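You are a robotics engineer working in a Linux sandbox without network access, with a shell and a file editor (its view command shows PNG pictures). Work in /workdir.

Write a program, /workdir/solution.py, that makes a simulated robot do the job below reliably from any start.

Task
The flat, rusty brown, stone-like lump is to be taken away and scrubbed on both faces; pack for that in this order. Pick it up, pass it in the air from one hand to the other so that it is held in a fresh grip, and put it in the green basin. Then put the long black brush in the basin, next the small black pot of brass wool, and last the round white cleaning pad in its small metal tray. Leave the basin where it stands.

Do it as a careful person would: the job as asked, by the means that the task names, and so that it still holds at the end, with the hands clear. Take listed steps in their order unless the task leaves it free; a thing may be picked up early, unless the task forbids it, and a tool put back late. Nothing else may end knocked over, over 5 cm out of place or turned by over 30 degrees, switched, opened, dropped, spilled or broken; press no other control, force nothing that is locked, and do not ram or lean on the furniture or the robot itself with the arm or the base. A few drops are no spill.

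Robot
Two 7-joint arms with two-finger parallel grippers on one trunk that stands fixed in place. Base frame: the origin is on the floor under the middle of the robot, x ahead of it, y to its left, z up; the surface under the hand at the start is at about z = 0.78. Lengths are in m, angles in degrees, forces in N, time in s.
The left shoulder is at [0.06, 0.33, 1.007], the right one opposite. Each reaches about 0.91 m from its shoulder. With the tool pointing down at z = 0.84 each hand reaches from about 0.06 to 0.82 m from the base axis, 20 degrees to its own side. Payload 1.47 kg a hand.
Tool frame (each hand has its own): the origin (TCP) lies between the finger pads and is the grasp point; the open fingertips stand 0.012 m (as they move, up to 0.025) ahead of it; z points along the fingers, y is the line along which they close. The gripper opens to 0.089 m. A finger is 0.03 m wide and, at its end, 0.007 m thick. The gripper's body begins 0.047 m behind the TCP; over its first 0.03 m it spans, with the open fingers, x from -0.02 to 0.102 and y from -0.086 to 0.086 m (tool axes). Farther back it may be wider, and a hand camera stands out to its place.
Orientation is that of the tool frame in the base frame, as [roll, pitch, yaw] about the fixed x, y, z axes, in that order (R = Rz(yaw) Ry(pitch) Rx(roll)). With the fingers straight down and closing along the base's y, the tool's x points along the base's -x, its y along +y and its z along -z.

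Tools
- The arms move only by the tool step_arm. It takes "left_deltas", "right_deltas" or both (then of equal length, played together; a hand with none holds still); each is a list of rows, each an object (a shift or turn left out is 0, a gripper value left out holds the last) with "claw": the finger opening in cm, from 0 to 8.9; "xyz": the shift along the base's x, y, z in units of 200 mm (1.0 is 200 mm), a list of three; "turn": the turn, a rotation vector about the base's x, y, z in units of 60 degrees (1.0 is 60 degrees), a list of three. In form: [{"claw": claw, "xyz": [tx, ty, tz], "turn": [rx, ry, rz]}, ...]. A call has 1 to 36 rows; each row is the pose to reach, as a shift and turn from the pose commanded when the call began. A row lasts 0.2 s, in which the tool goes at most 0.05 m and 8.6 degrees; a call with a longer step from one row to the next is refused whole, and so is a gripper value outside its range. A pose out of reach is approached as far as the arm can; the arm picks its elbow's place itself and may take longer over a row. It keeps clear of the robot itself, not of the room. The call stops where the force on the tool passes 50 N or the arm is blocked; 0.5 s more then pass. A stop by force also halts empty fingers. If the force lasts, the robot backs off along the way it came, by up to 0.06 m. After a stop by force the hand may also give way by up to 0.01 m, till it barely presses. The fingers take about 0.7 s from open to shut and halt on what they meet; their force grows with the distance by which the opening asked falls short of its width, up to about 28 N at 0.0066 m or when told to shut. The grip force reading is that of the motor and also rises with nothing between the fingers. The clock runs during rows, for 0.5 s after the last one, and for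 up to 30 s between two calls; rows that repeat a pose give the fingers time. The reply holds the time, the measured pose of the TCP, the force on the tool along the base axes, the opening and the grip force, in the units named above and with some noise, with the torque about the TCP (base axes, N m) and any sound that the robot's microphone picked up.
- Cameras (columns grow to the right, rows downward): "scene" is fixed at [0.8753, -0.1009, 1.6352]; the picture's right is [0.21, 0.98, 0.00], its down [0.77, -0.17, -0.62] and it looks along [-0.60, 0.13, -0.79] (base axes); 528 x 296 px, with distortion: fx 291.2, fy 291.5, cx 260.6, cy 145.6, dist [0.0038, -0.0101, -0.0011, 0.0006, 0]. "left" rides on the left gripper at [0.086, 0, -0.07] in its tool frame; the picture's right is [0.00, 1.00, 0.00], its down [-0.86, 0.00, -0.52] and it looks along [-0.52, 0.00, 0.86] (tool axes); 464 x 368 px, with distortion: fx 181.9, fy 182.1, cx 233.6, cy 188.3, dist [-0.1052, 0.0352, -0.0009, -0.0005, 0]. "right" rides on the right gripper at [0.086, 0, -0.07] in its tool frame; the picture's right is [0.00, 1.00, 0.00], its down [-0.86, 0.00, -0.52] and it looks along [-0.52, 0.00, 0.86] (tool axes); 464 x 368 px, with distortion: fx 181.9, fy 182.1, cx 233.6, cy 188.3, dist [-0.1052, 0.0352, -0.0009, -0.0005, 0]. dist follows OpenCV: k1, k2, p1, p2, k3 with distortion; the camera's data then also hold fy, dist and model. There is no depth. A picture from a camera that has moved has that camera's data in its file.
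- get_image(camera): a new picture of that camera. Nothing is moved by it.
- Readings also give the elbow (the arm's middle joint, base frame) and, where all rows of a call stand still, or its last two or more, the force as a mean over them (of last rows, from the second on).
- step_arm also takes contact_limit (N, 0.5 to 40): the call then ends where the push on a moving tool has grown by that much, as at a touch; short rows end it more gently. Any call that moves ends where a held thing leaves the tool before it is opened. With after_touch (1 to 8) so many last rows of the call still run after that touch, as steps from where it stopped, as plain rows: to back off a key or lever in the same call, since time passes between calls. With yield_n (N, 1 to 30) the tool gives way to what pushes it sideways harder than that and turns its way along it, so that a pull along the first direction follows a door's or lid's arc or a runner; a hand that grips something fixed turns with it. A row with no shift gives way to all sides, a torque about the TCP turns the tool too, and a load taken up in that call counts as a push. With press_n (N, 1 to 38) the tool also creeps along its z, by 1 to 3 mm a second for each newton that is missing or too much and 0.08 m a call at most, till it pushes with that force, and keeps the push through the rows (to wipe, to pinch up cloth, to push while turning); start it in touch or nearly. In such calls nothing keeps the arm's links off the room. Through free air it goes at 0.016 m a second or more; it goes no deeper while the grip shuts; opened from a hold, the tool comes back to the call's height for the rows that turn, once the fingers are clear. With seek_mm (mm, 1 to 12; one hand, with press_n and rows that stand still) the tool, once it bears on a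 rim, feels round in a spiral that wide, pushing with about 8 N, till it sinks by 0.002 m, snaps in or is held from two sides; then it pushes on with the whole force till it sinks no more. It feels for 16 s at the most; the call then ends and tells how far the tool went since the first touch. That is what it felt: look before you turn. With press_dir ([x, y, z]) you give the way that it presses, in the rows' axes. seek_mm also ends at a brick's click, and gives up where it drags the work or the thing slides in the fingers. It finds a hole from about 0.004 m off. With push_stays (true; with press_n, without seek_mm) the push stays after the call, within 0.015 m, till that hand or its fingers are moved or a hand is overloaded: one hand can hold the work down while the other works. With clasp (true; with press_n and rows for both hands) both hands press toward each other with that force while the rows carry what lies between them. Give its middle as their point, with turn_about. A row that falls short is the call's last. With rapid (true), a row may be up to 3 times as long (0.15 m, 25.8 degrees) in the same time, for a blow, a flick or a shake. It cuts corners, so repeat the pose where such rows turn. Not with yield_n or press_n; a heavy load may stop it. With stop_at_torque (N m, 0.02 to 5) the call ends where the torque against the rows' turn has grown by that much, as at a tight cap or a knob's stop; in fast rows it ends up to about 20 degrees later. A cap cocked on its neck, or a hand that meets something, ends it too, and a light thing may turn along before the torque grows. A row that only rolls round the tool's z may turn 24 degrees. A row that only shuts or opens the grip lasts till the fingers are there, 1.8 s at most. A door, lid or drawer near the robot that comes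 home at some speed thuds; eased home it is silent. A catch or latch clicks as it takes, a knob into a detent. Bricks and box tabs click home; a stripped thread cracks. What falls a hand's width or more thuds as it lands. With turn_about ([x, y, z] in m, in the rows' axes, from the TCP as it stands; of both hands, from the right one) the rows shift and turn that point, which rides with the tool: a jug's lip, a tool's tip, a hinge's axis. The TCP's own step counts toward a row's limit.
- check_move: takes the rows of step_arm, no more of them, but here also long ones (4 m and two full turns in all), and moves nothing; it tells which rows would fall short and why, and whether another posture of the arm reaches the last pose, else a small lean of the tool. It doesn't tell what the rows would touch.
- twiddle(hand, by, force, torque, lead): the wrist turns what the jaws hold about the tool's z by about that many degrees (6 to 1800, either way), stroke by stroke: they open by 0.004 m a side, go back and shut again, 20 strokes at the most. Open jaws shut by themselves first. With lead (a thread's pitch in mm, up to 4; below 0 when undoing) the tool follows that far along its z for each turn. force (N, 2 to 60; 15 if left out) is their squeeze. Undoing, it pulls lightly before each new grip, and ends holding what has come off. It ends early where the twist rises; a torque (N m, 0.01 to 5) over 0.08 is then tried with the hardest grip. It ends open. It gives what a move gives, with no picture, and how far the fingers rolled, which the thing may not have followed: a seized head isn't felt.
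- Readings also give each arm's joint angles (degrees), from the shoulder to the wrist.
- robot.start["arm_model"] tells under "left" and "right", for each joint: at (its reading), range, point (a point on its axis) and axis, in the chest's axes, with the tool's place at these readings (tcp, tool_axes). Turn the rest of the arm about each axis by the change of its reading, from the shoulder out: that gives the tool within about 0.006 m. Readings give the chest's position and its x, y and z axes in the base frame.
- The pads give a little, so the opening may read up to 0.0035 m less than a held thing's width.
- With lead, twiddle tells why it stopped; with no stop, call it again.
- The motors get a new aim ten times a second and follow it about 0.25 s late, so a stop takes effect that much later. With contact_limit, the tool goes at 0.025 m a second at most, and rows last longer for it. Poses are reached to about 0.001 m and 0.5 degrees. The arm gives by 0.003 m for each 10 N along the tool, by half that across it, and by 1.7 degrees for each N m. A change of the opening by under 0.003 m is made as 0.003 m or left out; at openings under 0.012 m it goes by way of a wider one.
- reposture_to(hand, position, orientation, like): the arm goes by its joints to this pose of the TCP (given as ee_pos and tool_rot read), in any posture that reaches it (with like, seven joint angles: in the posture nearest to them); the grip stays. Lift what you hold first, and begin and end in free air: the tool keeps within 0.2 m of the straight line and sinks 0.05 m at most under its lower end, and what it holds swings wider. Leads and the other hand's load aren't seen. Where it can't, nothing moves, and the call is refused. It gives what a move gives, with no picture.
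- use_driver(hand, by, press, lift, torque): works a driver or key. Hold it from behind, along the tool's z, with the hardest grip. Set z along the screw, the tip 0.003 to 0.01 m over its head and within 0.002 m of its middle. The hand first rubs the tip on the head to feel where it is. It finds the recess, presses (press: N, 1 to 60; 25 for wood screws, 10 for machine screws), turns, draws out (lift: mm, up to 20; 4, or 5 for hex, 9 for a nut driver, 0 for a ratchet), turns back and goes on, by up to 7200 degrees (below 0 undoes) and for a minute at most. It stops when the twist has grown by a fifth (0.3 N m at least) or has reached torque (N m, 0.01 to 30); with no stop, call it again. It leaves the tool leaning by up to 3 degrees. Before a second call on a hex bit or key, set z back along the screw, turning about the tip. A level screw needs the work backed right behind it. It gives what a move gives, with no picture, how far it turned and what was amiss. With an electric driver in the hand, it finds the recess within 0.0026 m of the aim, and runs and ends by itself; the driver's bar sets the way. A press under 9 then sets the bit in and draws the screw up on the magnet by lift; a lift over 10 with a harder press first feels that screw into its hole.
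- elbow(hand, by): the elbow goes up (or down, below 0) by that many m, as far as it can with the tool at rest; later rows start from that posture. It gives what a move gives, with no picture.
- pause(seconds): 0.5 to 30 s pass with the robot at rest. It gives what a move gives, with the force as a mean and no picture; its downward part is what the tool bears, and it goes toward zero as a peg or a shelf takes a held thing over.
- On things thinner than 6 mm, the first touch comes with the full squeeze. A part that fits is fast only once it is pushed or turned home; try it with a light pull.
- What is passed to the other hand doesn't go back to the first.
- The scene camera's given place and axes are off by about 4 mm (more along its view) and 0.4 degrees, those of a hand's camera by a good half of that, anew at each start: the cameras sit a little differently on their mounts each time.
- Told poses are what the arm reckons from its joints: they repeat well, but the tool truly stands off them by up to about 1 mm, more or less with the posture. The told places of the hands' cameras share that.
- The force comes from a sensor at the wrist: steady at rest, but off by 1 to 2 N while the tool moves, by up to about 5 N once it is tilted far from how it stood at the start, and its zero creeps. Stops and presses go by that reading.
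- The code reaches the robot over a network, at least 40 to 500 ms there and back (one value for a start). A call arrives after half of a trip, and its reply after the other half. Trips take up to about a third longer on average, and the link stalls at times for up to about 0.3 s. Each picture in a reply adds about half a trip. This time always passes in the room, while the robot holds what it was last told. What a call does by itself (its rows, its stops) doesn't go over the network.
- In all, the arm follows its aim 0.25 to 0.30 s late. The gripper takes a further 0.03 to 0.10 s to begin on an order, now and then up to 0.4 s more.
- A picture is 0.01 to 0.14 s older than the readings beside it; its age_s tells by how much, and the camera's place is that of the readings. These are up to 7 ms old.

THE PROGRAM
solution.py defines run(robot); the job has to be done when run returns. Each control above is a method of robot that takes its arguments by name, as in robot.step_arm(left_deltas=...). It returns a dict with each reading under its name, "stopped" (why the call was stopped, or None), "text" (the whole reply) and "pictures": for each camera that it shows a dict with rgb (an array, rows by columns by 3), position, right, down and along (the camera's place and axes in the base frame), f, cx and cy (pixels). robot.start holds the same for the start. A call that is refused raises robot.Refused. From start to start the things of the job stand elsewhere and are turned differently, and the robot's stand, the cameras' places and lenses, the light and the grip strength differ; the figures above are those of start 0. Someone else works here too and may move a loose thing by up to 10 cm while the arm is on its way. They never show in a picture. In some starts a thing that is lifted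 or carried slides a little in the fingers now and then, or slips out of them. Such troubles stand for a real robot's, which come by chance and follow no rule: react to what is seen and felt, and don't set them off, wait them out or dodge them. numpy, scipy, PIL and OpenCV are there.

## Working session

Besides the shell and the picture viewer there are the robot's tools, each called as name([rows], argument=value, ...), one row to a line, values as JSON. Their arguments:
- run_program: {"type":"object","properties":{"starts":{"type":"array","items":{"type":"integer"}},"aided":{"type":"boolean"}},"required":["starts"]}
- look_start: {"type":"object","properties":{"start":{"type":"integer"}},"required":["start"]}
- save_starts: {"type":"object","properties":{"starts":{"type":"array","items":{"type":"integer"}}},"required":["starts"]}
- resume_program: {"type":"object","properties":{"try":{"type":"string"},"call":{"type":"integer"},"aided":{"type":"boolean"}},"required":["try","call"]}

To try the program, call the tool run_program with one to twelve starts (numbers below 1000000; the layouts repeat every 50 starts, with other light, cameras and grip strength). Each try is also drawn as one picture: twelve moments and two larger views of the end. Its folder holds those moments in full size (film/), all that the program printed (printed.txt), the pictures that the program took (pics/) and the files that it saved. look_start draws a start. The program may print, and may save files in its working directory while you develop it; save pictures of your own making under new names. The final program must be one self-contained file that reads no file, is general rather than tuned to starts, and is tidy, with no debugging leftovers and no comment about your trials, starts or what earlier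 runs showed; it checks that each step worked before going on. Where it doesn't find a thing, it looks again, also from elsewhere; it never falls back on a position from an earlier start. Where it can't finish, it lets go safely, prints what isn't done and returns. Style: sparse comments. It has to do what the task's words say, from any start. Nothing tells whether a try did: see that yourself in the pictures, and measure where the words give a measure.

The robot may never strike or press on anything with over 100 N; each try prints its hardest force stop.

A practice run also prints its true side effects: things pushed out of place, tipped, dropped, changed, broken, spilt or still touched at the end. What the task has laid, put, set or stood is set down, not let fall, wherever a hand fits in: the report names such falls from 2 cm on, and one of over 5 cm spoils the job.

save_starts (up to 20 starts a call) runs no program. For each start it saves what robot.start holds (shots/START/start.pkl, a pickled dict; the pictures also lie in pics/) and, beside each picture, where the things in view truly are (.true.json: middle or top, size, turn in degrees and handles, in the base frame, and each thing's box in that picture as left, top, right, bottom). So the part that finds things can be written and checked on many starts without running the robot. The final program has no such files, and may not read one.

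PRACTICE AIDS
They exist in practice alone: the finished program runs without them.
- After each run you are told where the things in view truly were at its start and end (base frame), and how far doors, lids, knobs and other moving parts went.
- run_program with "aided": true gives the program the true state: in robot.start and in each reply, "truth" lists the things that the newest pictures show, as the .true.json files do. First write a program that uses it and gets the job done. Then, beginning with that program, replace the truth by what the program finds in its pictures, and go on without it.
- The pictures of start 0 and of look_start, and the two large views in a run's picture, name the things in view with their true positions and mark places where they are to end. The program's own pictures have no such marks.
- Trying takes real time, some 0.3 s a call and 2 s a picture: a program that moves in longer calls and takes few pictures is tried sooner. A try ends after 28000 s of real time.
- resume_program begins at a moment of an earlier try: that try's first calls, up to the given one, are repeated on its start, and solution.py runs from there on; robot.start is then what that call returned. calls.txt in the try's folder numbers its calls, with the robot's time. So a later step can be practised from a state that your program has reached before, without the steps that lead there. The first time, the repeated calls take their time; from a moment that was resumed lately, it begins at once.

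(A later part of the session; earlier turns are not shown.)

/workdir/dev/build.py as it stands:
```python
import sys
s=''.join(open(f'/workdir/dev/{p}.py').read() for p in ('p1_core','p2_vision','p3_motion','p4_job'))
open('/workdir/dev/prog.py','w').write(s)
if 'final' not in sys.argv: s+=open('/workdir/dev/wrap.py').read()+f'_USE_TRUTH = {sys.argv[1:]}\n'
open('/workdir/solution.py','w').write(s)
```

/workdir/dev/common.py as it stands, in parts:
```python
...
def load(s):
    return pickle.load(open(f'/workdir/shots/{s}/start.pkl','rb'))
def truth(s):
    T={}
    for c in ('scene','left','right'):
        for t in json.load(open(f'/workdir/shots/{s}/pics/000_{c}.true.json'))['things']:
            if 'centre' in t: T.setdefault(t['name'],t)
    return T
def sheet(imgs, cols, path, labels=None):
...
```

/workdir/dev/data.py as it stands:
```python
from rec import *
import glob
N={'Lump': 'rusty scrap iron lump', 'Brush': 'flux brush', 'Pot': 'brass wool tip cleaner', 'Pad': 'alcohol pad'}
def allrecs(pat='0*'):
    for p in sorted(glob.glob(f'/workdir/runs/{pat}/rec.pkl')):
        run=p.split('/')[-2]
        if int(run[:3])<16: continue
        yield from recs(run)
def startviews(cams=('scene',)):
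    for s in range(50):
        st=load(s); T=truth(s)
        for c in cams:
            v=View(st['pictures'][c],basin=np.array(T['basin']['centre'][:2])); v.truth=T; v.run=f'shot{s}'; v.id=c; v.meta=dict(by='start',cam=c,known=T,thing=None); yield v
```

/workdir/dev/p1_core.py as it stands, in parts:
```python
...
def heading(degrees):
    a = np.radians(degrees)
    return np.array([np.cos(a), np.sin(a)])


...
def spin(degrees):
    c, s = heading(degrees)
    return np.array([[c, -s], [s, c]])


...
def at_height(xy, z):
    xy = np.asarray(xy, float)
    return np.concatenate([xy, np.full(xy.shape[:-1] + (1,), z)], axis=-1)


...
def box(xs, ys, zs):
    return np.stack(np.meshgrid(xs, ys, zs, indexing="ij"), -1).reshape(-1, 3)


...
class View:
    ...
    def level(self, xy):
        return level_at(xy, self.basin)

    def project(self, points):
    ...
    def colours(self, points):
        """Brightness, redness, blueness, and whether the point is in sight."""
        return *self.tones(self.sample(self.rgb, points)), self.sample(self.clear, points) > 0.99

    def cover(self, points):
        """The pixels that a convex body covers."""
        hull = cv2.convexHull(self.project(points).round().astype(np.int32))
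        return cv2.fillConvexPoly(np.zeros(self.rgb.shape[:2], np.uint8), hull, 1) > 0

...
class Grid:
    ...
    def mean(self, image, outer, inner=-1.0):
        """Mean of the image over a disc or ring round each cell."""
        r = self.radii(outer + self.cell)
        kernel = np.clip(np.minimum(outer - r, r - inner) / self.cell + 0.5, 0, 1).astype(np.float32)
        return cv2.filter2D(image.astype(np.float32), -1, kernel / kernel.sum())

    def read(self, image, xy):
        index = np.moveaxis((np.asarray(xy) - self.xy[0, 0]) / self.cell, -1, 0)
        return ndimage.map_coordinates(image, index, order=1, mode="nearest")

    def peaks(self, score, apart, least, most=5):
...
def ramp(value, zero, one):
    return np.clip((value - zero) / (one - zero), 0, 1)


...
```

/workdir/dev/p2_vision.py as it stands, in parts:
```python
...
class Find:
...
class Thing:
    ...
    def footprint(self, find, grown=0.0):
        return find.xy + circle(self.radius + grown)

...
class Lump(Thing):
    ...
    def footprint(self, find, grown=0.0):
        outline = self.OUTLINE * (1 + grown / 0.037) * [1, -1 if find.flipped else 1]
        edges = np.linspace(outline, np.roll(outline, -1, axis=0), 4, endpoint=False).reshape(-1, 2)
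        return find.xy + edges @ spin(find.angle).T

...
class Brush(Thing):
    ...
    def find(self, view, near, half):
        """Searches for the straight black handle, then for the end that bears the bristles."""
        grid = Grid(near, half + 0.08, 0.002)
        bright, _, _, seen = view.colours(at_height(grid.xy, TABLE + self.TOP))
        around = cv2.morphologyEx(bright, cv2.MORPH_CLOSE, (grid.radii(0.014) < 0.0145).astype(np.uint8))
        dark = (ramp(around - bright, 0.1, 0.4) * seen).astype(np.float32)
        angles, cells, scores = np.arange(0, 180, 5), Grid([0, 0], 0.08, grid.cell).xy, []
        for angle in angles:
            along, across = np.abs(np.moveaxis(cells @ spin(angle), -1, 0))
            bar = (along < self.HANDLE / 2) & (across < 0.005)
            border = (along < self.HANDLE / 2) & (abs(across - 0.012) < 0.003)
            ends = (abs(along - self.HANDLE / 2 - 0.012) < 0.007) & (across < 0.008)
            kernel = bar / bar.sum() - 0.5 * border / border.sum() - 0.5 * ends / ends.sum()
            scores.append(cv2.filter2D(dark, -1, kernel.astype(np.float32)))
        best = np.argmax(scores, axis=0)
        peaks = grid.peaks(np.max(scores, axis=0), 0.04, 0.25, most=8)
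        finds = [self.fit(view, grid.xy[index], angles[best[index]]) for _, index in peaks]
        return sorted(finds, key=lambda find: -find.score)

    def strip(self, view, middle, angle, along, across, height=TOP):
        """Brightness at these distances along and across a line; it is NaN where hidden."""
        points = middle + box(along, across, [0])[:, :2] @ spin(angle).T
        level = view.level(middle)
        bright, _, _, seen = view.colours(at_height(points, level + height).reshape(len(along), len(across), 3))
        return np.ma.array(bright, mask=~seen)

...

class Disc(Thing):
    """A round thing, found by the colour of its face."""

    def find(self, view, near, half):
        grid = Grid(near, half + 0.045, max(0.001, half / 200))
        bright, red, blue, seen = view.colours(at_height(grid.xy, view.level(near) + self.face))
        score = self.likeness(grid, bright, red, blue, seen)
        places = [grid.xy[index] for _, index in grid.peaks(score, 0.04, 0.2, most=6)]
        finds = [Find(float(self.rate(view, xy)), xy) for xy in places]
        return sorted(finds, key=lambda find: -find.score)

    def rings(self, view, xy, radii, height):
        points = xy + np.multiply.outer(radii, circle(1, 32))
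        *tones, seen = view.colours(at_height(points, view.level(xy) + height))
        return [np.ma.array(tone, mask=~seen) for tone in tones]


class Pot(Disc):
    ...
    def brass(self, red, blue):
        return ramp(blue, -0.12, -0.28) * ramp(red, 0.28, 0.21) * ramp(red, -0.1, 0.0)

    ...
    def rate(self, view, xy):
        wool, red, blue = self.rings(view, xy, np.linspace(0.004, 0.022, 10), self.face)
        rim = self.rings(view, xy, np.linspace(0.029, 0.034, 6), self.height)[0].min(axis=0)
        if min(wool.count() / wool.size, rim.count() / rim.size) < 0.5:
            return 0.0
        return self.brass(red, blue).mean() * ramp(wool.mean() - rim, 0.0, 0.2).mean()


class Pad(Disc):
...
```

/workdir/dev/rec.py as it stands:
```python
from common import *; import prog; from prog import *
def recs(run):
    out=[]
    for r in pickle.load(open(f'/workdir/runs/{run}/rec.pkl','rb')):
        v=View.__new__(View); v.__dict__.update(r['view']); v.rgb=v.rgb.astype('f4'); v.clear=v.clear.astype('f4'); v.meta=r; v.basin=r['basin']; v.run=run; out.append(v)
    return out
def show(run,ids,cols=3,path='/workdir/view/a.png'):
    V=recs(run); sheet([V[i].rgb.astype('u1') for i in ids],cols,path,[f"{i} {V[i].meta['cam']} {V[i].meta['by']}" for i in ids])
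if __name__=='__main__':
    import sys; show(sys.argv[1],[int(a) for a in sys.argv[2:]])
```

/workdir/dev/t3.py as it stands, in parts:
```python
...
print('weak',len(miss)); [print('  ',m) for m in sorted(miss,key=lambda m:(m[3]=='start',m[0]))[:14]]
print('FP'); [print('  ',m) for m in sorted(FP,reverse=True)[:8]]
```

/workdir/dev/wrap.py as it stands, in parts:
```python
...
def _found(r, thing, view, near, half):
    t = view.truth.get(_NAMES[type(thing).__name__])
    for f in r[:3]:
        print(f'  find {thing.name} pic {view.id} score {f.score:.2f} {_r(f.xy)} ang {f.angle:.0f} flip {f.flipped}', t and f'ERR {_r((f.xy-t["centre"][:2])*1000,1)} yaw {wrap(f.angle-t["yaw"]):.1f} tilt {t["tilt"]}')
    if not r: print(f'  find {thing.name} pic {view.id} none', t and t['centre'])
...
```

View /workdir/view/a.png

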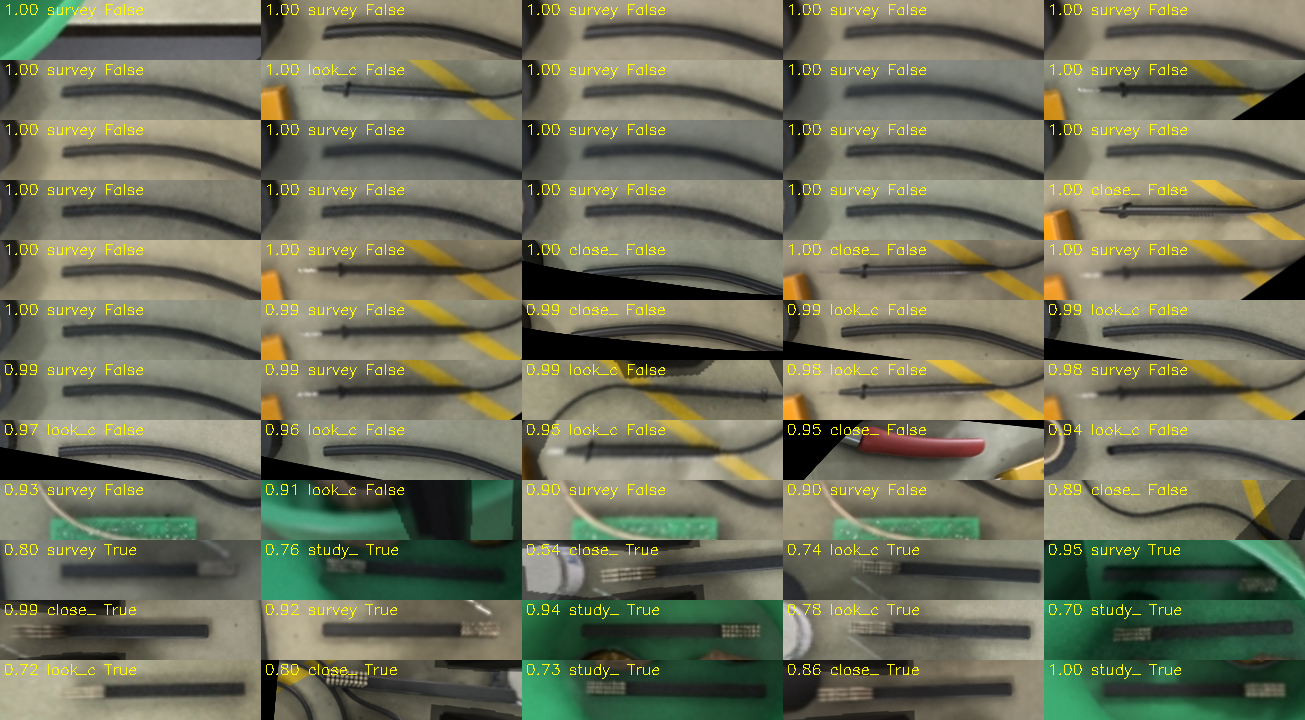

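```bash
cd /workdir/dev; cat > t5.py <<'E'
from data import *
np.set_printoptions(precision=2,suppress=True,linewidth=220)
C=pickle.load(open('brushc.pkl','rb'))
V={(v.run,v.id):v for v in list(allrecs())+list(startviews())}
def strip(view,mid,angle,along,across,h=.006):
    pts=mid+box(along,across,[0])[:,:2]@spin(angle).T
    *t,seen=view.colours(at_height(pts,view.level(mid)+h).reshape(len(along),len(across),3))
    return [np.ma.array(x,mask=~seen) for x in t]
from collections import defaultdict
D=defaultdict(list); H=defaultdict(list)
best={}
for c in C:
    if c[3] and c[4]>best.get((c[0],c[1]),(0,)*5)[4]: best[c[0],c[1]]=c
for c in [c for c in C if not c[3] and c[4]>.6]+list(best.values()):
    v=V[c[0],c[1]]; mid,ang=c[5],c[6]
    across=np.arange(-.013,.0131,.001)
    b,r,bl=strip(v,mid,ang,np.linspace(-.051,.051,36),across)
    b=b.reshape(12,3,-1).mean(axis=1)
    black=b[:,10:17].min(axis=1)[:,None]; flank=(b[:,:4].max(axis=1)+b[:,-4:].max(axis=1))[:,None]/2
    d=ramp((flank-b)/np.maximum(flank-black,.2),.35,.65)
    w=d.sum(axis=1); cen=(d*across*1000).sum(axis=1)/np.maximum(w,1)
    ok=~np.ma.getmaskarray(w)
    if ok.sum()<6: continue
    k=np.arange(12)[ok]; res=cen[ok]-np.polyval(np.polyfit(k,cen[ok],1),k)
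    D[c[3],c[2]=='start',c[2]=='survey'].append([np.percentile(w[ok],15),np.median(w[ok]),np.percentile(w[ok],85),np.median(np.abs(res)),np.median((flank-black)[ok]),r[:,11:16].mean(),bl[:,11:16].mean(),*mid])
    if c[3] and c[2]!='start':
        t=v.truth.get(N['Brush']) or v.meta['known'][N['Brush']]
        m=t['centre'][:2]-.018*heading(t['yaw']); m=m+heading(t['yaw']+90)*((mid-m)@heading(t['yaw']+90))
        row=[]
        for a in (t['yaw'],t['yaw']+180):
            b,r,bl=strip(v,m,a,np.linspace(.064,.090,27),np.arange(-.012,.0121,.001),.013)
            core=slice(8,17); fl=[0,1,2,-3,-2,-1]
            row.append([r[:,core].mean()-r[:,fl].mean(), np.abs(b[:,core]-np.ma.median(b[:,fl])).mean(), np.abs(b[:,7:18]-(b[:,3:14]+b[:,11:22])/2).mean(), np.abs(b[3:-3,core]-(b[:-6,core]+b[6:,core])/2).mean()])
        row=np.array([[float(np.ma.filled(x,np.nan)) for x in q] for q in row])
        H[c[2]].append(np.r_[row[0],row[1],row[0]-row[1]])
for k in sorted(D):
    print('true,scene,survey',k,len(D[k])); print(np.nanpercentile(np.array(D[k],float),[0,5,50,95,100],axis=0)[:,:7])
for k in H: print(k,len(H[k])); print(np.nanpercentile(H[k],[0,10,50,100],axis=0).round(3)*10)
for k in D:
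  if not k[0] and not k[1]:
    A=np.array(D[k],float); print(k); print(A[(A[:,0]>9)&(A[:,3]<.7)&(A[:,5]<.1)&(A[:,2]<19)][:15])
E
python t5.py
```

```text
true,scene,survey (np.False_, False, False) 134
[[ 0.    4.54  5.3   0.1   0.32 -0.35 -0.38]
 [ 2.97  5.12  6.51  0.2   0.41 -0.1  -0.21]
 [ 6.36  8.49 10.95  1.45  0.74  0.    0.03]
 [12.86 14.66 17.26  3.47  1.02  0.66  0.14]
 [15.45 17.55 19.27  4.87  1.14  0.74  0.19]]
true,scene,survey (np.False_, False, True) 139
[[ 4.41  5.4   7.76  0.05  0.41 -0.06 -0.08]
 [ 5.06  6.82  8.69  0.1   0.45 -0.04 -0.03]
 [ 9.77 10.72 11.64  0.57  0.69 -0.01  0.01]
 [12.41 14.08 17.08  1.72  0.97  0.12  0.13]
 [17.45 19.91 21.75  2.57  1.41  0.37  0.15]]
true,scene,survey (np.False_, True, False) 75
[[ 0.84  5.11  5.76  0.08  0.37 -0.15 -0.47]
 [ 2.51  7.35  7.64  0.16  0.43 -0.1  -0.17]
 [ 9.56 10.53 12.68  0.97  0.72  0.02  0.05]
 [13.89 16.21 18.11  2.45  2.16  0.51  0.13]
 [16.04 18.56 20.89  3.05  2.45  0.78  0.2 ]]
true,scene,survey (np.True_, False, False) 30
[[ 9.65 10.56 10.84  0.06  0.38 -0.11  0.08]
 [10.07 10.82 11.25  0.06  0.52 -0.11  0.09]
 [10.89 11.57 12.53  0.19  0.73 -0.04  0.14]
 [12.35 12.85 15.02  0.78  0.87 -0.03  0.15]
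 [12.62 13.46 16.5   0.98  0.93 -0.01  0.15]]
true,scene,survey (np.True_, False, True) 12
[[ 8.11 11.55 11.98  0.04  0.53 -0.23  0.05]
 [ 9.65 11.76 12.1   0.07  0.53 -0.19  0.07]
 [11.85 12.34 12.96  0.23  0.65 -0.04  0.14]
 [12.32 12.92 14.63  0.52  0.81 -0.03  0.14]
 [12.39 13.02 15.51  0.55  0.84 -0.02  0.14]]
true,scene,survey (np.True_, True, False) 17
[[ 6.64 10.11 11.08  0.05  0.56 -0.04  0.06]
 [ 7.43 10.64 11.21  0.06  0.57 -0.04  0.07]
 [10.96 11.7  12.04  0.17  0.73 -0.03  0.12]
 [12.18 12.69 13.18  0.76  0.84 -0.01  0.14]
 [12.19 12.98 13.61  0.85  0.89 -0.    0.15]]
survey 12
[[ 0.15  0.56  0.73  0.18 -0.48  0.12  0.06  0.04  0.13 -1.64 -0.18 -0.24]
 [ 0.16  0.6   0.84  0.37 -0.08  0.15  0.06  0.05  0.19  0.33  0.66  0.13]
 [ 0.25  1.18  1.16  0.46 -0.02  0.25  0.12  0.1   0.28  0.74  1.03  0.37]
 [ 4.45  2.92  2.07  0.74  0.18  4.14  1.13  0.7   4.27  1.47  1.66  0.66]]
look_closely 9
[[ 0.13  0.7   0.5   0.18 -0.06  0.16  0.09  0.08  0.19  0.28  0.31 -0.01]
 [ 0.16  0.81  0.59  0.19 -0.04  0.17  0.11  0.11  0.19  0.59  0.42  0.07]
 [ 0.23  1.08  0.87  0.47 -0.02  0.22  0.15  0.14  0.23  0.87  0.75  0.33]
 [ 0.3   3.4   3.06  0.76  0.01  1.49  0.62  0.19  0.33  2.42  2.45  0.64]]
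close_on 9
[[ 0.07  1.28  0.74  0.39 -0.1   0.11  0.1   0.08  0.17  0.9   0.6   0.46]
 [ 0.13  1.35  0.79  0.55 -0.05  0.19  0.13  0.15  0.17  1.1   0.65  0.49]
 [ 0.27  1.88  1.07  0.73 -0.02  0.34  0.16  0.19  0.29  1.86  0.97  0.61]
 [ 0.34  3.98  3.74  1.49 -0.01  1.35  1.07  0.29  0.35  3.87  2.66  1.2 ]]
study_basin 12
[[ 3.72  1.24  1.17  0.46 -0.18  0.47  0.1   0.08  3.59  0.37  0.98  0.36]
 [ 3.95  1.32  1.22  0.53 -0.17  0.56  0.1   0.09  3.98  0.5   1.03  0.4 ]
 [ 4.81  1.8   1.46  0.84 -0.04  0.85  0.12  0.12  4.92  0.83  1.34  0.7 ]
 [ 6.68  5.2   1.87  1.14  0.13  1.13  0.23  0.24  6.84  4.38  1.77  1.01]]
(np.False_, False, True)
[[10.43 11.01 11.6   0.38  0.44 -0.02  0.    0.68 -0.18]
 [11.15 12.13 13.47  0.29  0.47  0.01 -0.    0.73  0.45]
 [10.59 11.05 12.18  0.35  0.46 -0.02  0.01  0.68 -0.18]
 [12.39 12.91 13.51  0.21  0.44  0.03 -0.03  0.7  -0.03]
 [10.33 11.72 13.66  0.32  0.5   0.01 -0.    0.72  0.45]
 [10.55 11.02 12.03  0.31  0.46 -0.02  0.01  0.68 -0.18]
 [10.55 11.87 13.12  0.26  0.48  0.02 -0.    0.73  0.45]
 [ 9.52  9.69  9.78  0.05  1.41  0.08 -0.02  0.19  0.03]
 [10.06 10.93 12.03  0.4   0.5  -0.02  0.01  0.68 -0.18]
 [11.95 12.8  13.56  0.28  0.47  0.03 -0.02  0.7  -0.04]
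 [10.21 10.79 11.54  0.33  0.48 -0.02  0.01  0.68 -0.18]
 [10.16 10.63 11.64  0.35  0.5  -0.02  0.01  0.68 -0.18]
 [ 9.5  10.82 11.38  0.29  0.46 -0.01  0.01  0.73 -0.13]
 [11.53 11.95 12.57  0.57  0.41  0.02 -0.03  0.75  0.02]
 [ 9.8  10.24 12.07  0.31  0.48 -0.02  0.01  0.73 -0.13]]
(np.False_, False, False)
[[13.5  15.66 17.08  0.44  0.8  -0.23 -0.19  0.38  0.1 ]
 [ 9.85  9.94 10.03  0.36  1.11 -0.04  0.14  0.68 -0.09]
 [ 9.61  9.74 10.21  0.56  1.08 -0.03  0.14  0.64 -0.09]
 [ 9.32  9.72 10.46  0.56  0.99 -0.03  0.13  0.68 -0.14]
 [ 9.81 10.81 10.97  0.14  1.04 -0.01  0.1   0.85  0.  ]
 [14.36 15.09 16.92  0.48  0.71 -0.1   0.12  0.6   0.2 ]
 [11.51 12.65 12.81  0.46  0.57  0.09 -0.15  0.69 -0.03]]
numpy/lib/_function_base_impl.py:4859: UserWarning: Warning: 'partition' will ignore the 'mask' of the MaskedArray.
  arr.partition(
numpy/_core/fromnumeric.py:867: UserWarning: Warning: 'partition' will ignore the 'mask' of the MaskedArray.
  a.partition(kth, axis=axis, kind=kind, order=order)
```

```bash
cd /workdir/dev; python - <<'E'
s=open('p2_vision.py').read()
i=s.index('    def strip(self'); j=s.index('class Disc(')
s=s[:i]+'''    def strip(self, view, origin, angle, along, across, height=TOP):
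        """Colours at these distances along (rows) and across (columns) a line."""
        points = origin + box(along, across, [0])[:, :2].reshape(len(along), -1, 2) @ spin(angle).T
        return view.visible_colours(at_height(points, view.level(origin) + height))

    def fit(self, view, middle, angle):
        def misfit(x):
            bright = self.strip(view, middle + x[0] * across, angle + x[1], np.linspace(-0.045, 0.045, 24),
                                [-0.008, -0.004, 0.004, 0.008])[0]
            return -np.tanh(2 * (bright[:, [0, 3]] - bright[:, [1, 2]]).filled(0.1)).mean()

        across = heading(angle + 90) / 1000
        shift, turn = optimize.minimize(misfit, [0, 0], method="Nelder-Mead",
                                        options={"initial_simplex": [[0, 0], [2, 0], [0, 2]], "xatol": 0.1}).x
        finds = [self.rate(view, middle + shift * across, angle + turn + end) for end in (0, 180)]
        return max(finds, key=lambda find: find.score)

    def rate(self, view, middle, angle):
        """How well the picture fits a brush that lies along this line, with its head toward this angle."""
        along, across = np.arange(-0.09, -0.025, 0.001), np.linspace(-0.013, 0.013, 27)
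        core = self.strip(view, middle, angle, along, [-0.003, 0, 0.003])[0].mean(axis=1)
        drop = ((core[:-8] + core[2:-6] - core[6:-2] - core[8:]) / 2).filled(0)
        tail = middle + along[drop.argmax() + 4] * heading(angle)
        find = Find(0.0, tail + 0.075 * heading(angle), angle)
        bright, red, blue = self.strip(view, tail, angle, np.linspace(0.006, 0.102, 17), across)
        head, cream, _ = self.strip(view, tail, angle, np.linspace(0.121, 0.147, 14), across, 0.013)
        if min(bright[:, 6:21].count(), head[:, 6:21].count()) < 70:
            return find
        black = bright[:, 10:17].min(axis=1)
        flank = np.ma.array([bright[:, :4].max(axis=1), bright[:, -4:].max(axis=1)]).mean(axis=0)
        dark = ramp((flank[:, None] - bright) / np.maximum(flank - black, 0.2)[:, None], 0.35, 0.65)
        width, centre = dark.sum(axis=1) / 1000, (dark * across).sum(axis=1) / np.maximum(dark.sum(axis=1), 1)
        bend = np.ma.median(np.abs(centre - np.ma.median(centre)))
        tufts = np.abs(head[:, 7:20] - (head[:, 3:16] + head[:, 11:24]) / 2).mean()
        paler = np.ma.median(cream[:, 9:18].mean(axis=1) - cream[:, [0, 1, 2, -3, -2, -1]].mean(axis=1))
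        marks = [ramp(width, 0.007, 0.0105).mean(), ramp(width, 0.021, 0.017).mean(), ramp(bend, 0.0016, 0.0007),
                 ramp(np.ma.median(flank - black), 0.25, 0.45), ramp((blue - red)[:, 11:16].mean(), 0.02, 0.1),
                 ramp(drop.max(), 0.05, 0.25), 0.45 + 0.55 * ramp(paler, 0.0, 0.012) * ramp(tufts, 0.015, 0.045)]
        find.score = float(np.prod([np.ma.filled(mark, 0.5) for mark in marks]))
        find.dbg = [float(np.ma.filled(m, -1)) for m in (*marks, paler*10, tufts)]
        return find


'''+s[j:]
s=s.replace('''        *tones, seen = view.colours(at_height(points, view.level(xy) + height))
        return [np.ma.array(tone, mask=~seen) for tone in tones]
''','''        return view.visible_colours(at_height(points, view.level(xy) + height))
''')
s=s.replace('''        peaks = grid.peaks(np.max(scores, axis=0), 0.04, 0.25, most=8)
''','''        peaks = grid.peaks(np.max(scores, axis=0), 0.05, 0.25, most=10)
''')
s=s.replace('''        return self.brass(red, blue).mean() * ramp(wool.mean() - rim, 0.0, 0.2).mean()
''','''        outside = self.rings(view, xy, [0.033], self.height)
        darker = ramp(wool.mean() - rim, 0.0, 0.2) * (1 - self.brass(*outside[1:])[0])
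        return self.brass(red, blue).mean() * darker.mean() ** 2
''')
open('p2_vision.py','w').write(s)
s=open('p1_core.py').read()
s=s.replace('''    def cover(self, points):
''','''    def visible_colours(self, points):
        *tones, seen = self.colours(points)
        return [np.ma.array(tone, mask=~seen) for tone in tones]

    def cover(self, points):
''')
open('p1_core.py','w').write(s)
E
python build.py Brush Pot Pad; (python t3.py Brush > o1.txt 2>&1 &  python t3.py Pot > o2.txt 2>&1; wait); cat o1.txt o2.txt
```

```text
survey 9 t 1.19 [[1.0, 1.0, 1.0, 1.0, 1.0], [-2.6, -0.71, 1.76, 3.69, 6.88], [-3.89, -3.07, -1.35, 3.35, 3.36], [-0.61, -0.48, 0.08, 0.48, 0.8]]
look_closely 9 t 0.42 [[0.53, 0.9, 1.0, 1.0, 1.0], [-8.13, -3.31, -1.02, 1.06, 1.75], [-2.73, -2.57, -0.91, 2.01, 4.77], [-0.71, -0.54, -0.04, 0.38, 0.89]]
close_on 9 t 0.25 [[0.6, 0.9, 1.0, 1.0, 1.0], [-13.56, -5.19, -2.1, 0.78, 3.73], [-2.97, -2.76, -1.08, 1.6, 4.6], [-0.67, -0.39, 0.01, 0.3, 0.34]]
study_basin 40 t 0.25 [[0.13, 0.99, 1.0, 1.0, 1.0], [-3.35, -0.06, 1.42, 3.17, 5.02], [-4.35, -2.2, -0.4, 2.39, 2.69], [-176.43, -0.7, -0.3, 0.63, 1.0]]
start 50 t 1.22 [[0.0, 0.73, 1.0, 1.0, 1.0], [-10.95, -7.02, -1.04, 5.78, 11.88], [-8.81, -6.28, 1.4, 6.77, 18.22], [-0.62, -0.15, 0.19, 0.57, 179.69]]
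weak 7
   (0.13, '017_start9', 17, 'study_basin', [-3.0, 3.0], -176, [0.6, 1.0, 0.55, 1.0, 1.0, 0.4, 1.0, 1.82, 0.11])
   (0.53, '017_start4', 14, 'look_closely', [-8.0, 5.0], -1, [0.99, 1.0, 1.0, 0.54, 1.0, 1.0, 1.0, 0.26, 0.24])
   (0.6, '017_start4', 15, 'close_on', [-14.0, 5.0], 0, [0.85, 1.0, 1.0, 0.97, 1.0, 1.0, 0.72, 0.06, 0.27])
   (0.0, 'shot5', 'scene', 'start', [-7.0, 18.0], 179, [0.0, 1.0, 1.0, 1.0, 0.28, 1.0, 0.45, -0.17, 0.37])
   (0.0, 'shot44', 'scene', 'start', [-4.0, 6.0], 0, [0.9, 1.0, 1.0, 1.0, 0.0, 1.0, 0.75, 0.07, 0.14])
   (0.1, 'shot42', 'scene', 'start', [-3.0, 4.0], 180, [0.61, 1.0, 0.53, 1.0, 0.72, 1.0, 0.45, -0.17, 0.12])
   (0.24, 'shot1', 'scene', 'start', [-1.0, -1.0], 0, [0.24, 1.0, 1.0, 1.0, 1.0, 1.0, 1.0, 0.34, 0.15])
FP
   (1.0, '017_start4', 2, 'sightings', [0.17, 0.39], [1.0, 1.0, 1.0, 1.0, 1.0, 1.0, 1.0, 0.3, 0.08])
   (0.9, '017_start4', 14, 'look_closely', [0.85, 0.0], [0.9, 1.0, 1.0, 1.0, 1.0, 1.0, 1.0, 0.57, 0.15])
   (0.88, 'shot7', 'scene', 'start', [0.58, 0.3], [0.89, 0.98, 1.0, 1.0, 1.0, 1.0, 1.0, 1.07, 0.16])
   (0.87, '017_start9', 2, 'sightings', [0.08, 0.37], [0.99, 0.88, 1.0, 1.0, 1.0, 1.0, 1.0, 0.14, 0.19])
   (0.83, 'shot33', 'scene', 'start', [0.64, -0.2], [0.92, 1.0, 1.0, 1.0, 1.0, 1.0, 0.9, 0.1, 0.07])
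   (0.83, 'shot14', 'scene', 'start', [0.58, 0.21], [1.0, 1.0, 0.83, 1.0, 1.0, 1.0, 1.0, 0.8, 0.13])
   (0.81, 'shot11', 'scene', 'start', [0.13, -0.12], [1.0, 0.85, 1.0, 0.96, 1.0, 1.0, 1.0, 0.15, 0.06])
   (0.8, 'shot26', 'scene', 'start', [0.58, 0.27], [0.98, 0.82, 1.0, 1.0, 1.0, 1.0, 1.0, 0.61, 0.14])
survey 17 t 0.11 [[0.0, 0.0, 0.96, 1.0, 1.0], [-5.72, -5.56, -1.61, 0.02, 0.23], [-11.89, -3.99, -1.67, 4.11, 4.91], [0.0, 0.0, 0.0, 0.0, 0.0]]
look_closely 8 t 0.06 [[0.95, 0.95, 0.98, 1.0, 1.0], [-3.31, -3.17, -1.79, 0.11, 0.37], [-3.21, -2.85, -1.1, 0.08, 0.27], [0.0, 0.0, 0.0, 0.0, 0.0]]
close_on 8 t 0.01 [[0.94, 0.95, 0.97, 0.99, 0.99], [-4.01, -3.62, -2.27, -0.39, 0.0], [-3.59, -2.85, -1.17, 0.8, 2.66], [0.0, 0.0, 0.0, 0.0, 0.0]]
study_basin 24 t 0.03 [[0.88, 0.92, 0.98, 0.99, 1.0], [-3.59, -2.64, -0.9, 0.03, 0.83], [-5.47, -3.36, -0.96, 0.46, 2.3], [0.0, 0.0, 0.0, 0.0, 0.0]]
start 50 t 0.14 [[0.6, 0.65, 0.85, 0.97, 1.0], [-7.04, -4.38, 2.18, 10.12, 12.47], [-10.95, -3.45, 3.21, 8.71, 17.24], [0.0, 0.0, 0.0, 0.0, 0.0]]
weak 4
   (0.0, '017_start0', 20, 'survey', [-0.0, 4.0], 0, 0)
   (0.0, '017_start4', 13, 'survey', [-6.0, -12.0], 0, 0)
   (0.0, '017_start4', 18, 'survey', [-0.0, 4.0], 0, 0)
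   (0.23, '017_start21', 14, 'survey', [-4.0, 2.0], 0, 0)
FP
   (0.45, 'shot44', 'scene', 'start', [0.72, -0.01], 0)
   (0.4, 'shot7', 'scene', 'start', [0.68, 0.04], 0)
   (0.4, 'shot46', 'scene', 'start', [0.72, -0.01], 0)
   (0.4, 'shot40', 'scene', 'start', [0.69, 0.05], 0)
   (0.4, 'shot36', 'scene', 'start', [0.67, -0.02], 0)
   (0.4, '017_start44', 2, 'sightings', [0.72, -0.01], 0)
   (0.37, '016_start3', 2, 'sightings', [0.67, -0.01], 0)
   (0.35, 'shot25', 'scene', 'start', [0.68, -0.06], 0)
```

```bash
cd /workdir/dev; python - <<'E'
from data import *
V=recs('017_start4'); I=[]
for i in (14,15,10,11):
    v=V[i]; im=cv2.resize(v.rgb.astype('u1'),None,fx=1.5,fy=1.5,interpolation=cv2.INTER_CUBIC)
    for f in Brush().find(v,v.meta[v.meta['cam']][:2],.2)[:2]:
        P=v.project(at_height(Brush().footprint(f,.004),.786))*1.5
        cv2.polylines(im,[cv2.convexHull(P.astype('i4'))],True,(255,0,255),1); cv2.putText(im,f'{f.score:.2f}',tuple(P[-1].astype(int)),0,.5,(255,255,0))
    I.append(im[:430])
sheet(I,2,'/workdir/view/a.png')
E
```

```text
(no output)
```

View /workdir/view/a.png

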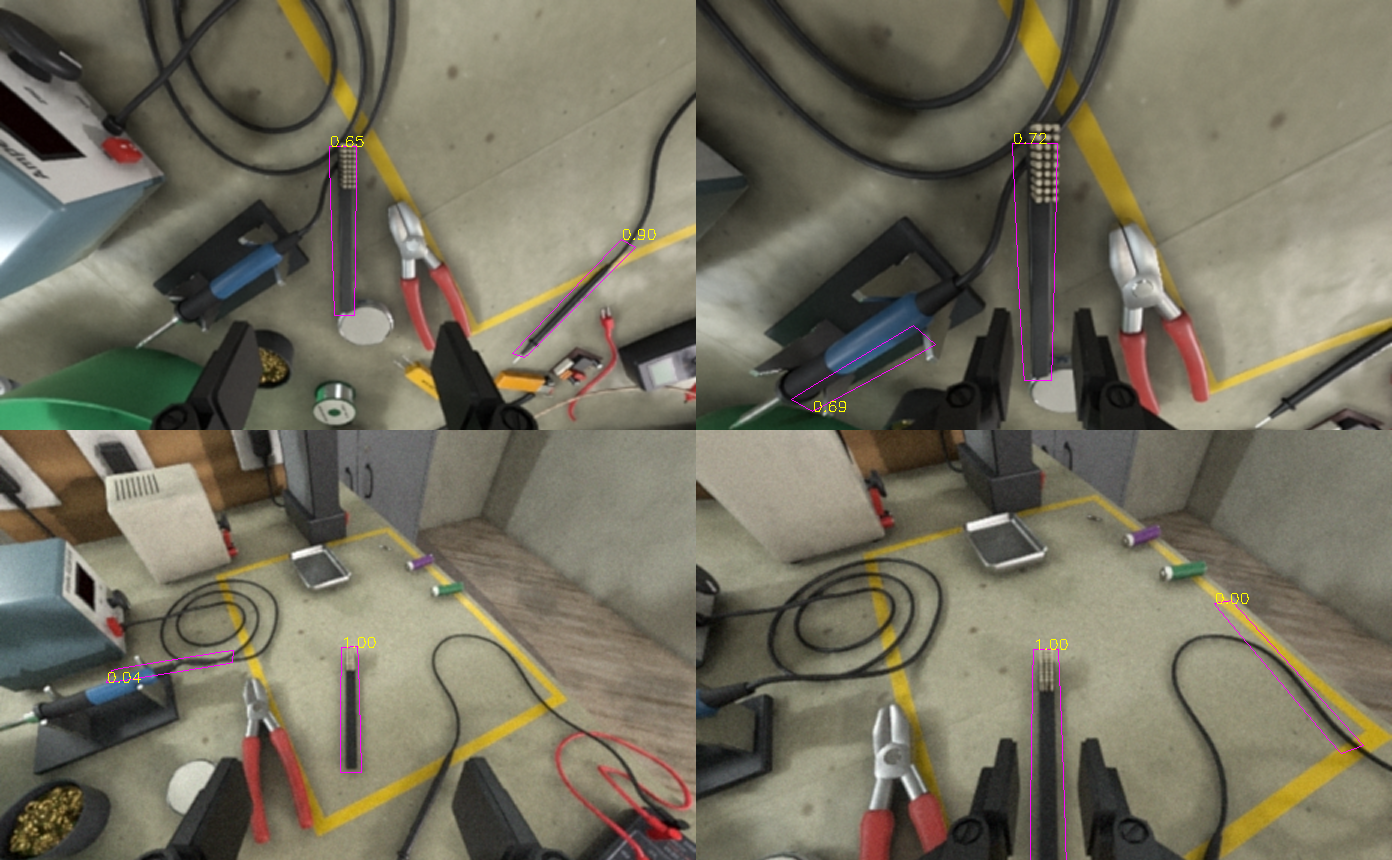

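```bash
cd /workdir/dev; python - <<'E'
s=open('p2_vision.py').read()
old=s[s.index('        tufts = np.abs('):s.index('        return find\n\n\nclass Disc')]
new='''        tufts = np.abs(head[:, 7:20] - (head[:, 3:16] + head[:, 11:24]) / 2).mean()
        warmth, pallor = cream[:, 9:18].mean(axis=1), head[:, 9:18].mean(axis=1) - np.ma.median(black)
        warmer = warmth - np.ma.median(cream[:, [0, 1, 2, -3, -2, -1]], axis=1)
        bristly = (ramp(warmer, 0.0, 0.012) * ramp(warmth, 0.09, 0.06) * ramp(pallor, 0.1, 0.3)).mean()
        bristly = ramp(bristly, 0.2, 0.8) * ramp(tufts, 0.015, 0.045)
        marks = [ramp(width, 0.008, 0.0108).mean(), ramp(width, 0.021, 0.017).mean(), ramp(bend, 0.0016, 0.0007),
                 ramp(np.ma.median(flank - black), 0.15, 0.4), ramp((blue - red)[:, 11:16].mean(), 0.02, 0.1),
                 ramp(drop.max(), 0.05, 0.25), 0.45 + 0.55 * bristly]
        find.score = float(np.prod([np.ma.filled(mark, 0.5) for mark in marks]))
        find.dbg = [float(np.ma.filled(m, -1)) for m in (*marks, tufts)]
'''
s=s.replace(old,new)
open('p2_vision.py','w').write(s)
s=open('t3.py').read()
s=s.replace("print('FP'); [print('  ',m) for m in sorted(FP,reverse=True)[:8]]","print('FP'); [print('  ',m) for m in sorted([m for m in FP if m[3] not in('start','sightings') and m[4][0]>.18],reverse=True)[:8]]")
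open('t3.py','w').write(s)
E
python build.py Brush Pot Pad; python t3.py Brush '0*' & python - <<'E'
from data import *
V=recs('017_start4'); v=V[13]; im=v.rgb.astype('u1').copy()
for f in Pad().find(v,np.array([.58,-.05]),.42)[:3]:
    P=v.project(at_height(Pad().footprint(f,.004),.793)); cv2.polylines(im,[P.astype('i4')],True,(255,0,255),1); cv2.putText(im,f'{f.score:.2f}',tuple(P[-1].astype(int)),0,.5,(255,255,0))
sheet([im,V[12].rgb.astype('u1'),V[18].rgb.astype('u1')],3,'/workdir/view/a.png')
E
wait
```

```text
survey 9 t 1.24 [[0.82, 0.96, 1.0, 1.0, 1.0], [-2.6, -0.71, 1.76, 3.69, 6.88], [-3.89, -3.07, -1.35, 3.35, 3.36], [-0.61, -0.48, 0.08, 0.48, 0.8]]
look_closely 9 t 0.45 [[0.45, 0.84, 0.98, 0.99, 1.0], [-8.13, -3.31, -1.02, 1.06, 1.75], [-2.73, -2.57, -0.91, 2.01, 4.77], [-0.71, -0.54, -0.04, 0.38, 0.89]]
close_on 9 t 0.25 [[0.47, 0.85, 0.98, 1.0, 1.0], [-13.56, -5.19, -2.1, 0.78, 3.73], [-2.97, -2.76, -1.08, 1.6, 4.6], [-0.67, -0.39, 0.01, 0.3, 0.34]]
study_basin 40 t 0.26 [[0.13, 0.98, 1.0, 1.0, 1.0], [-3.35, -0.06, 1.42, 3.17, 5.02], [-4.35, -2.2, -0.4, 2.39, 2.69], [-176.43, -0.7, -0.3, 0.63, 1.0]]
weak 3
   (0.13, '017_start9', 17, 'study_basin', [-3.0, 3.0], -176, [0.58, 1.0, 0.55, 1.0, 1.0, 0.4, 1.0, 0.11])
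   (0.45, '017_start4', 14, 'look_closely', [-8.0, 5.0], -1, [0.97, 1.0, 1.0, 0.83, 1.0, 1.0, 0.56, 0.24])
   (0.47, '017_start4', 15, 'close_on', [-14.0, 5.0], 0, [0.79, 1.0, 1.0, 1.0, 1.0, 1.0, 0.6, 0.27])
FP
   (0.68, '017_start4', 19, 'look_closely', [0.65, 0.26], [0.76, 0.93, 0.99, 1.0, 1.0, 0.96, 1.0, 0.05])
   (0.57, '017_start22', 23, 'survey', [0.71, -0.08], [0.89, 1.0, 1.0, 1.0, 1.0, 0.84, 0.77, 0.1])
   (0.56, '016_start3', 18, 'look_closely', [0.66, 0.26], [0.7, 0.92, 1.0, 1.0, 1.0, 1.0, 0.88, 0.04])
   (0.52, '017_start4', 13, 'survey', [0.71, -0.13], [0.97, 1.0, 1.0, 1.0, 1.0, 0.7, 0.77, 0.1])
   (0.5, '017_start19', 23, 'survey', [0.77, -0.09], [0.86, 1.0, 1.0, 1.0, 1.0, 0.61, 0.95, 0.1])
   (0.46, '017_start22', 15, 'look_closely', [0.54, 0.3], [0.99, 0.98, 1.0, 1.0, 1.0, 1.0, 0.48, 0.02])
   (0.45, '017_start9', 26, 'survey', [0.65, -0.19], [1.0, 1.0, 1.0, 1.0, 1.0, 1.0, 0.45, 0.2])
   (0.45, '017_start9', 26, 'survey', [0.62, 0.21], [0.98, 1.0, 1.0, 1.0, 1.0, 1.0, 0.46, 0.05])
```

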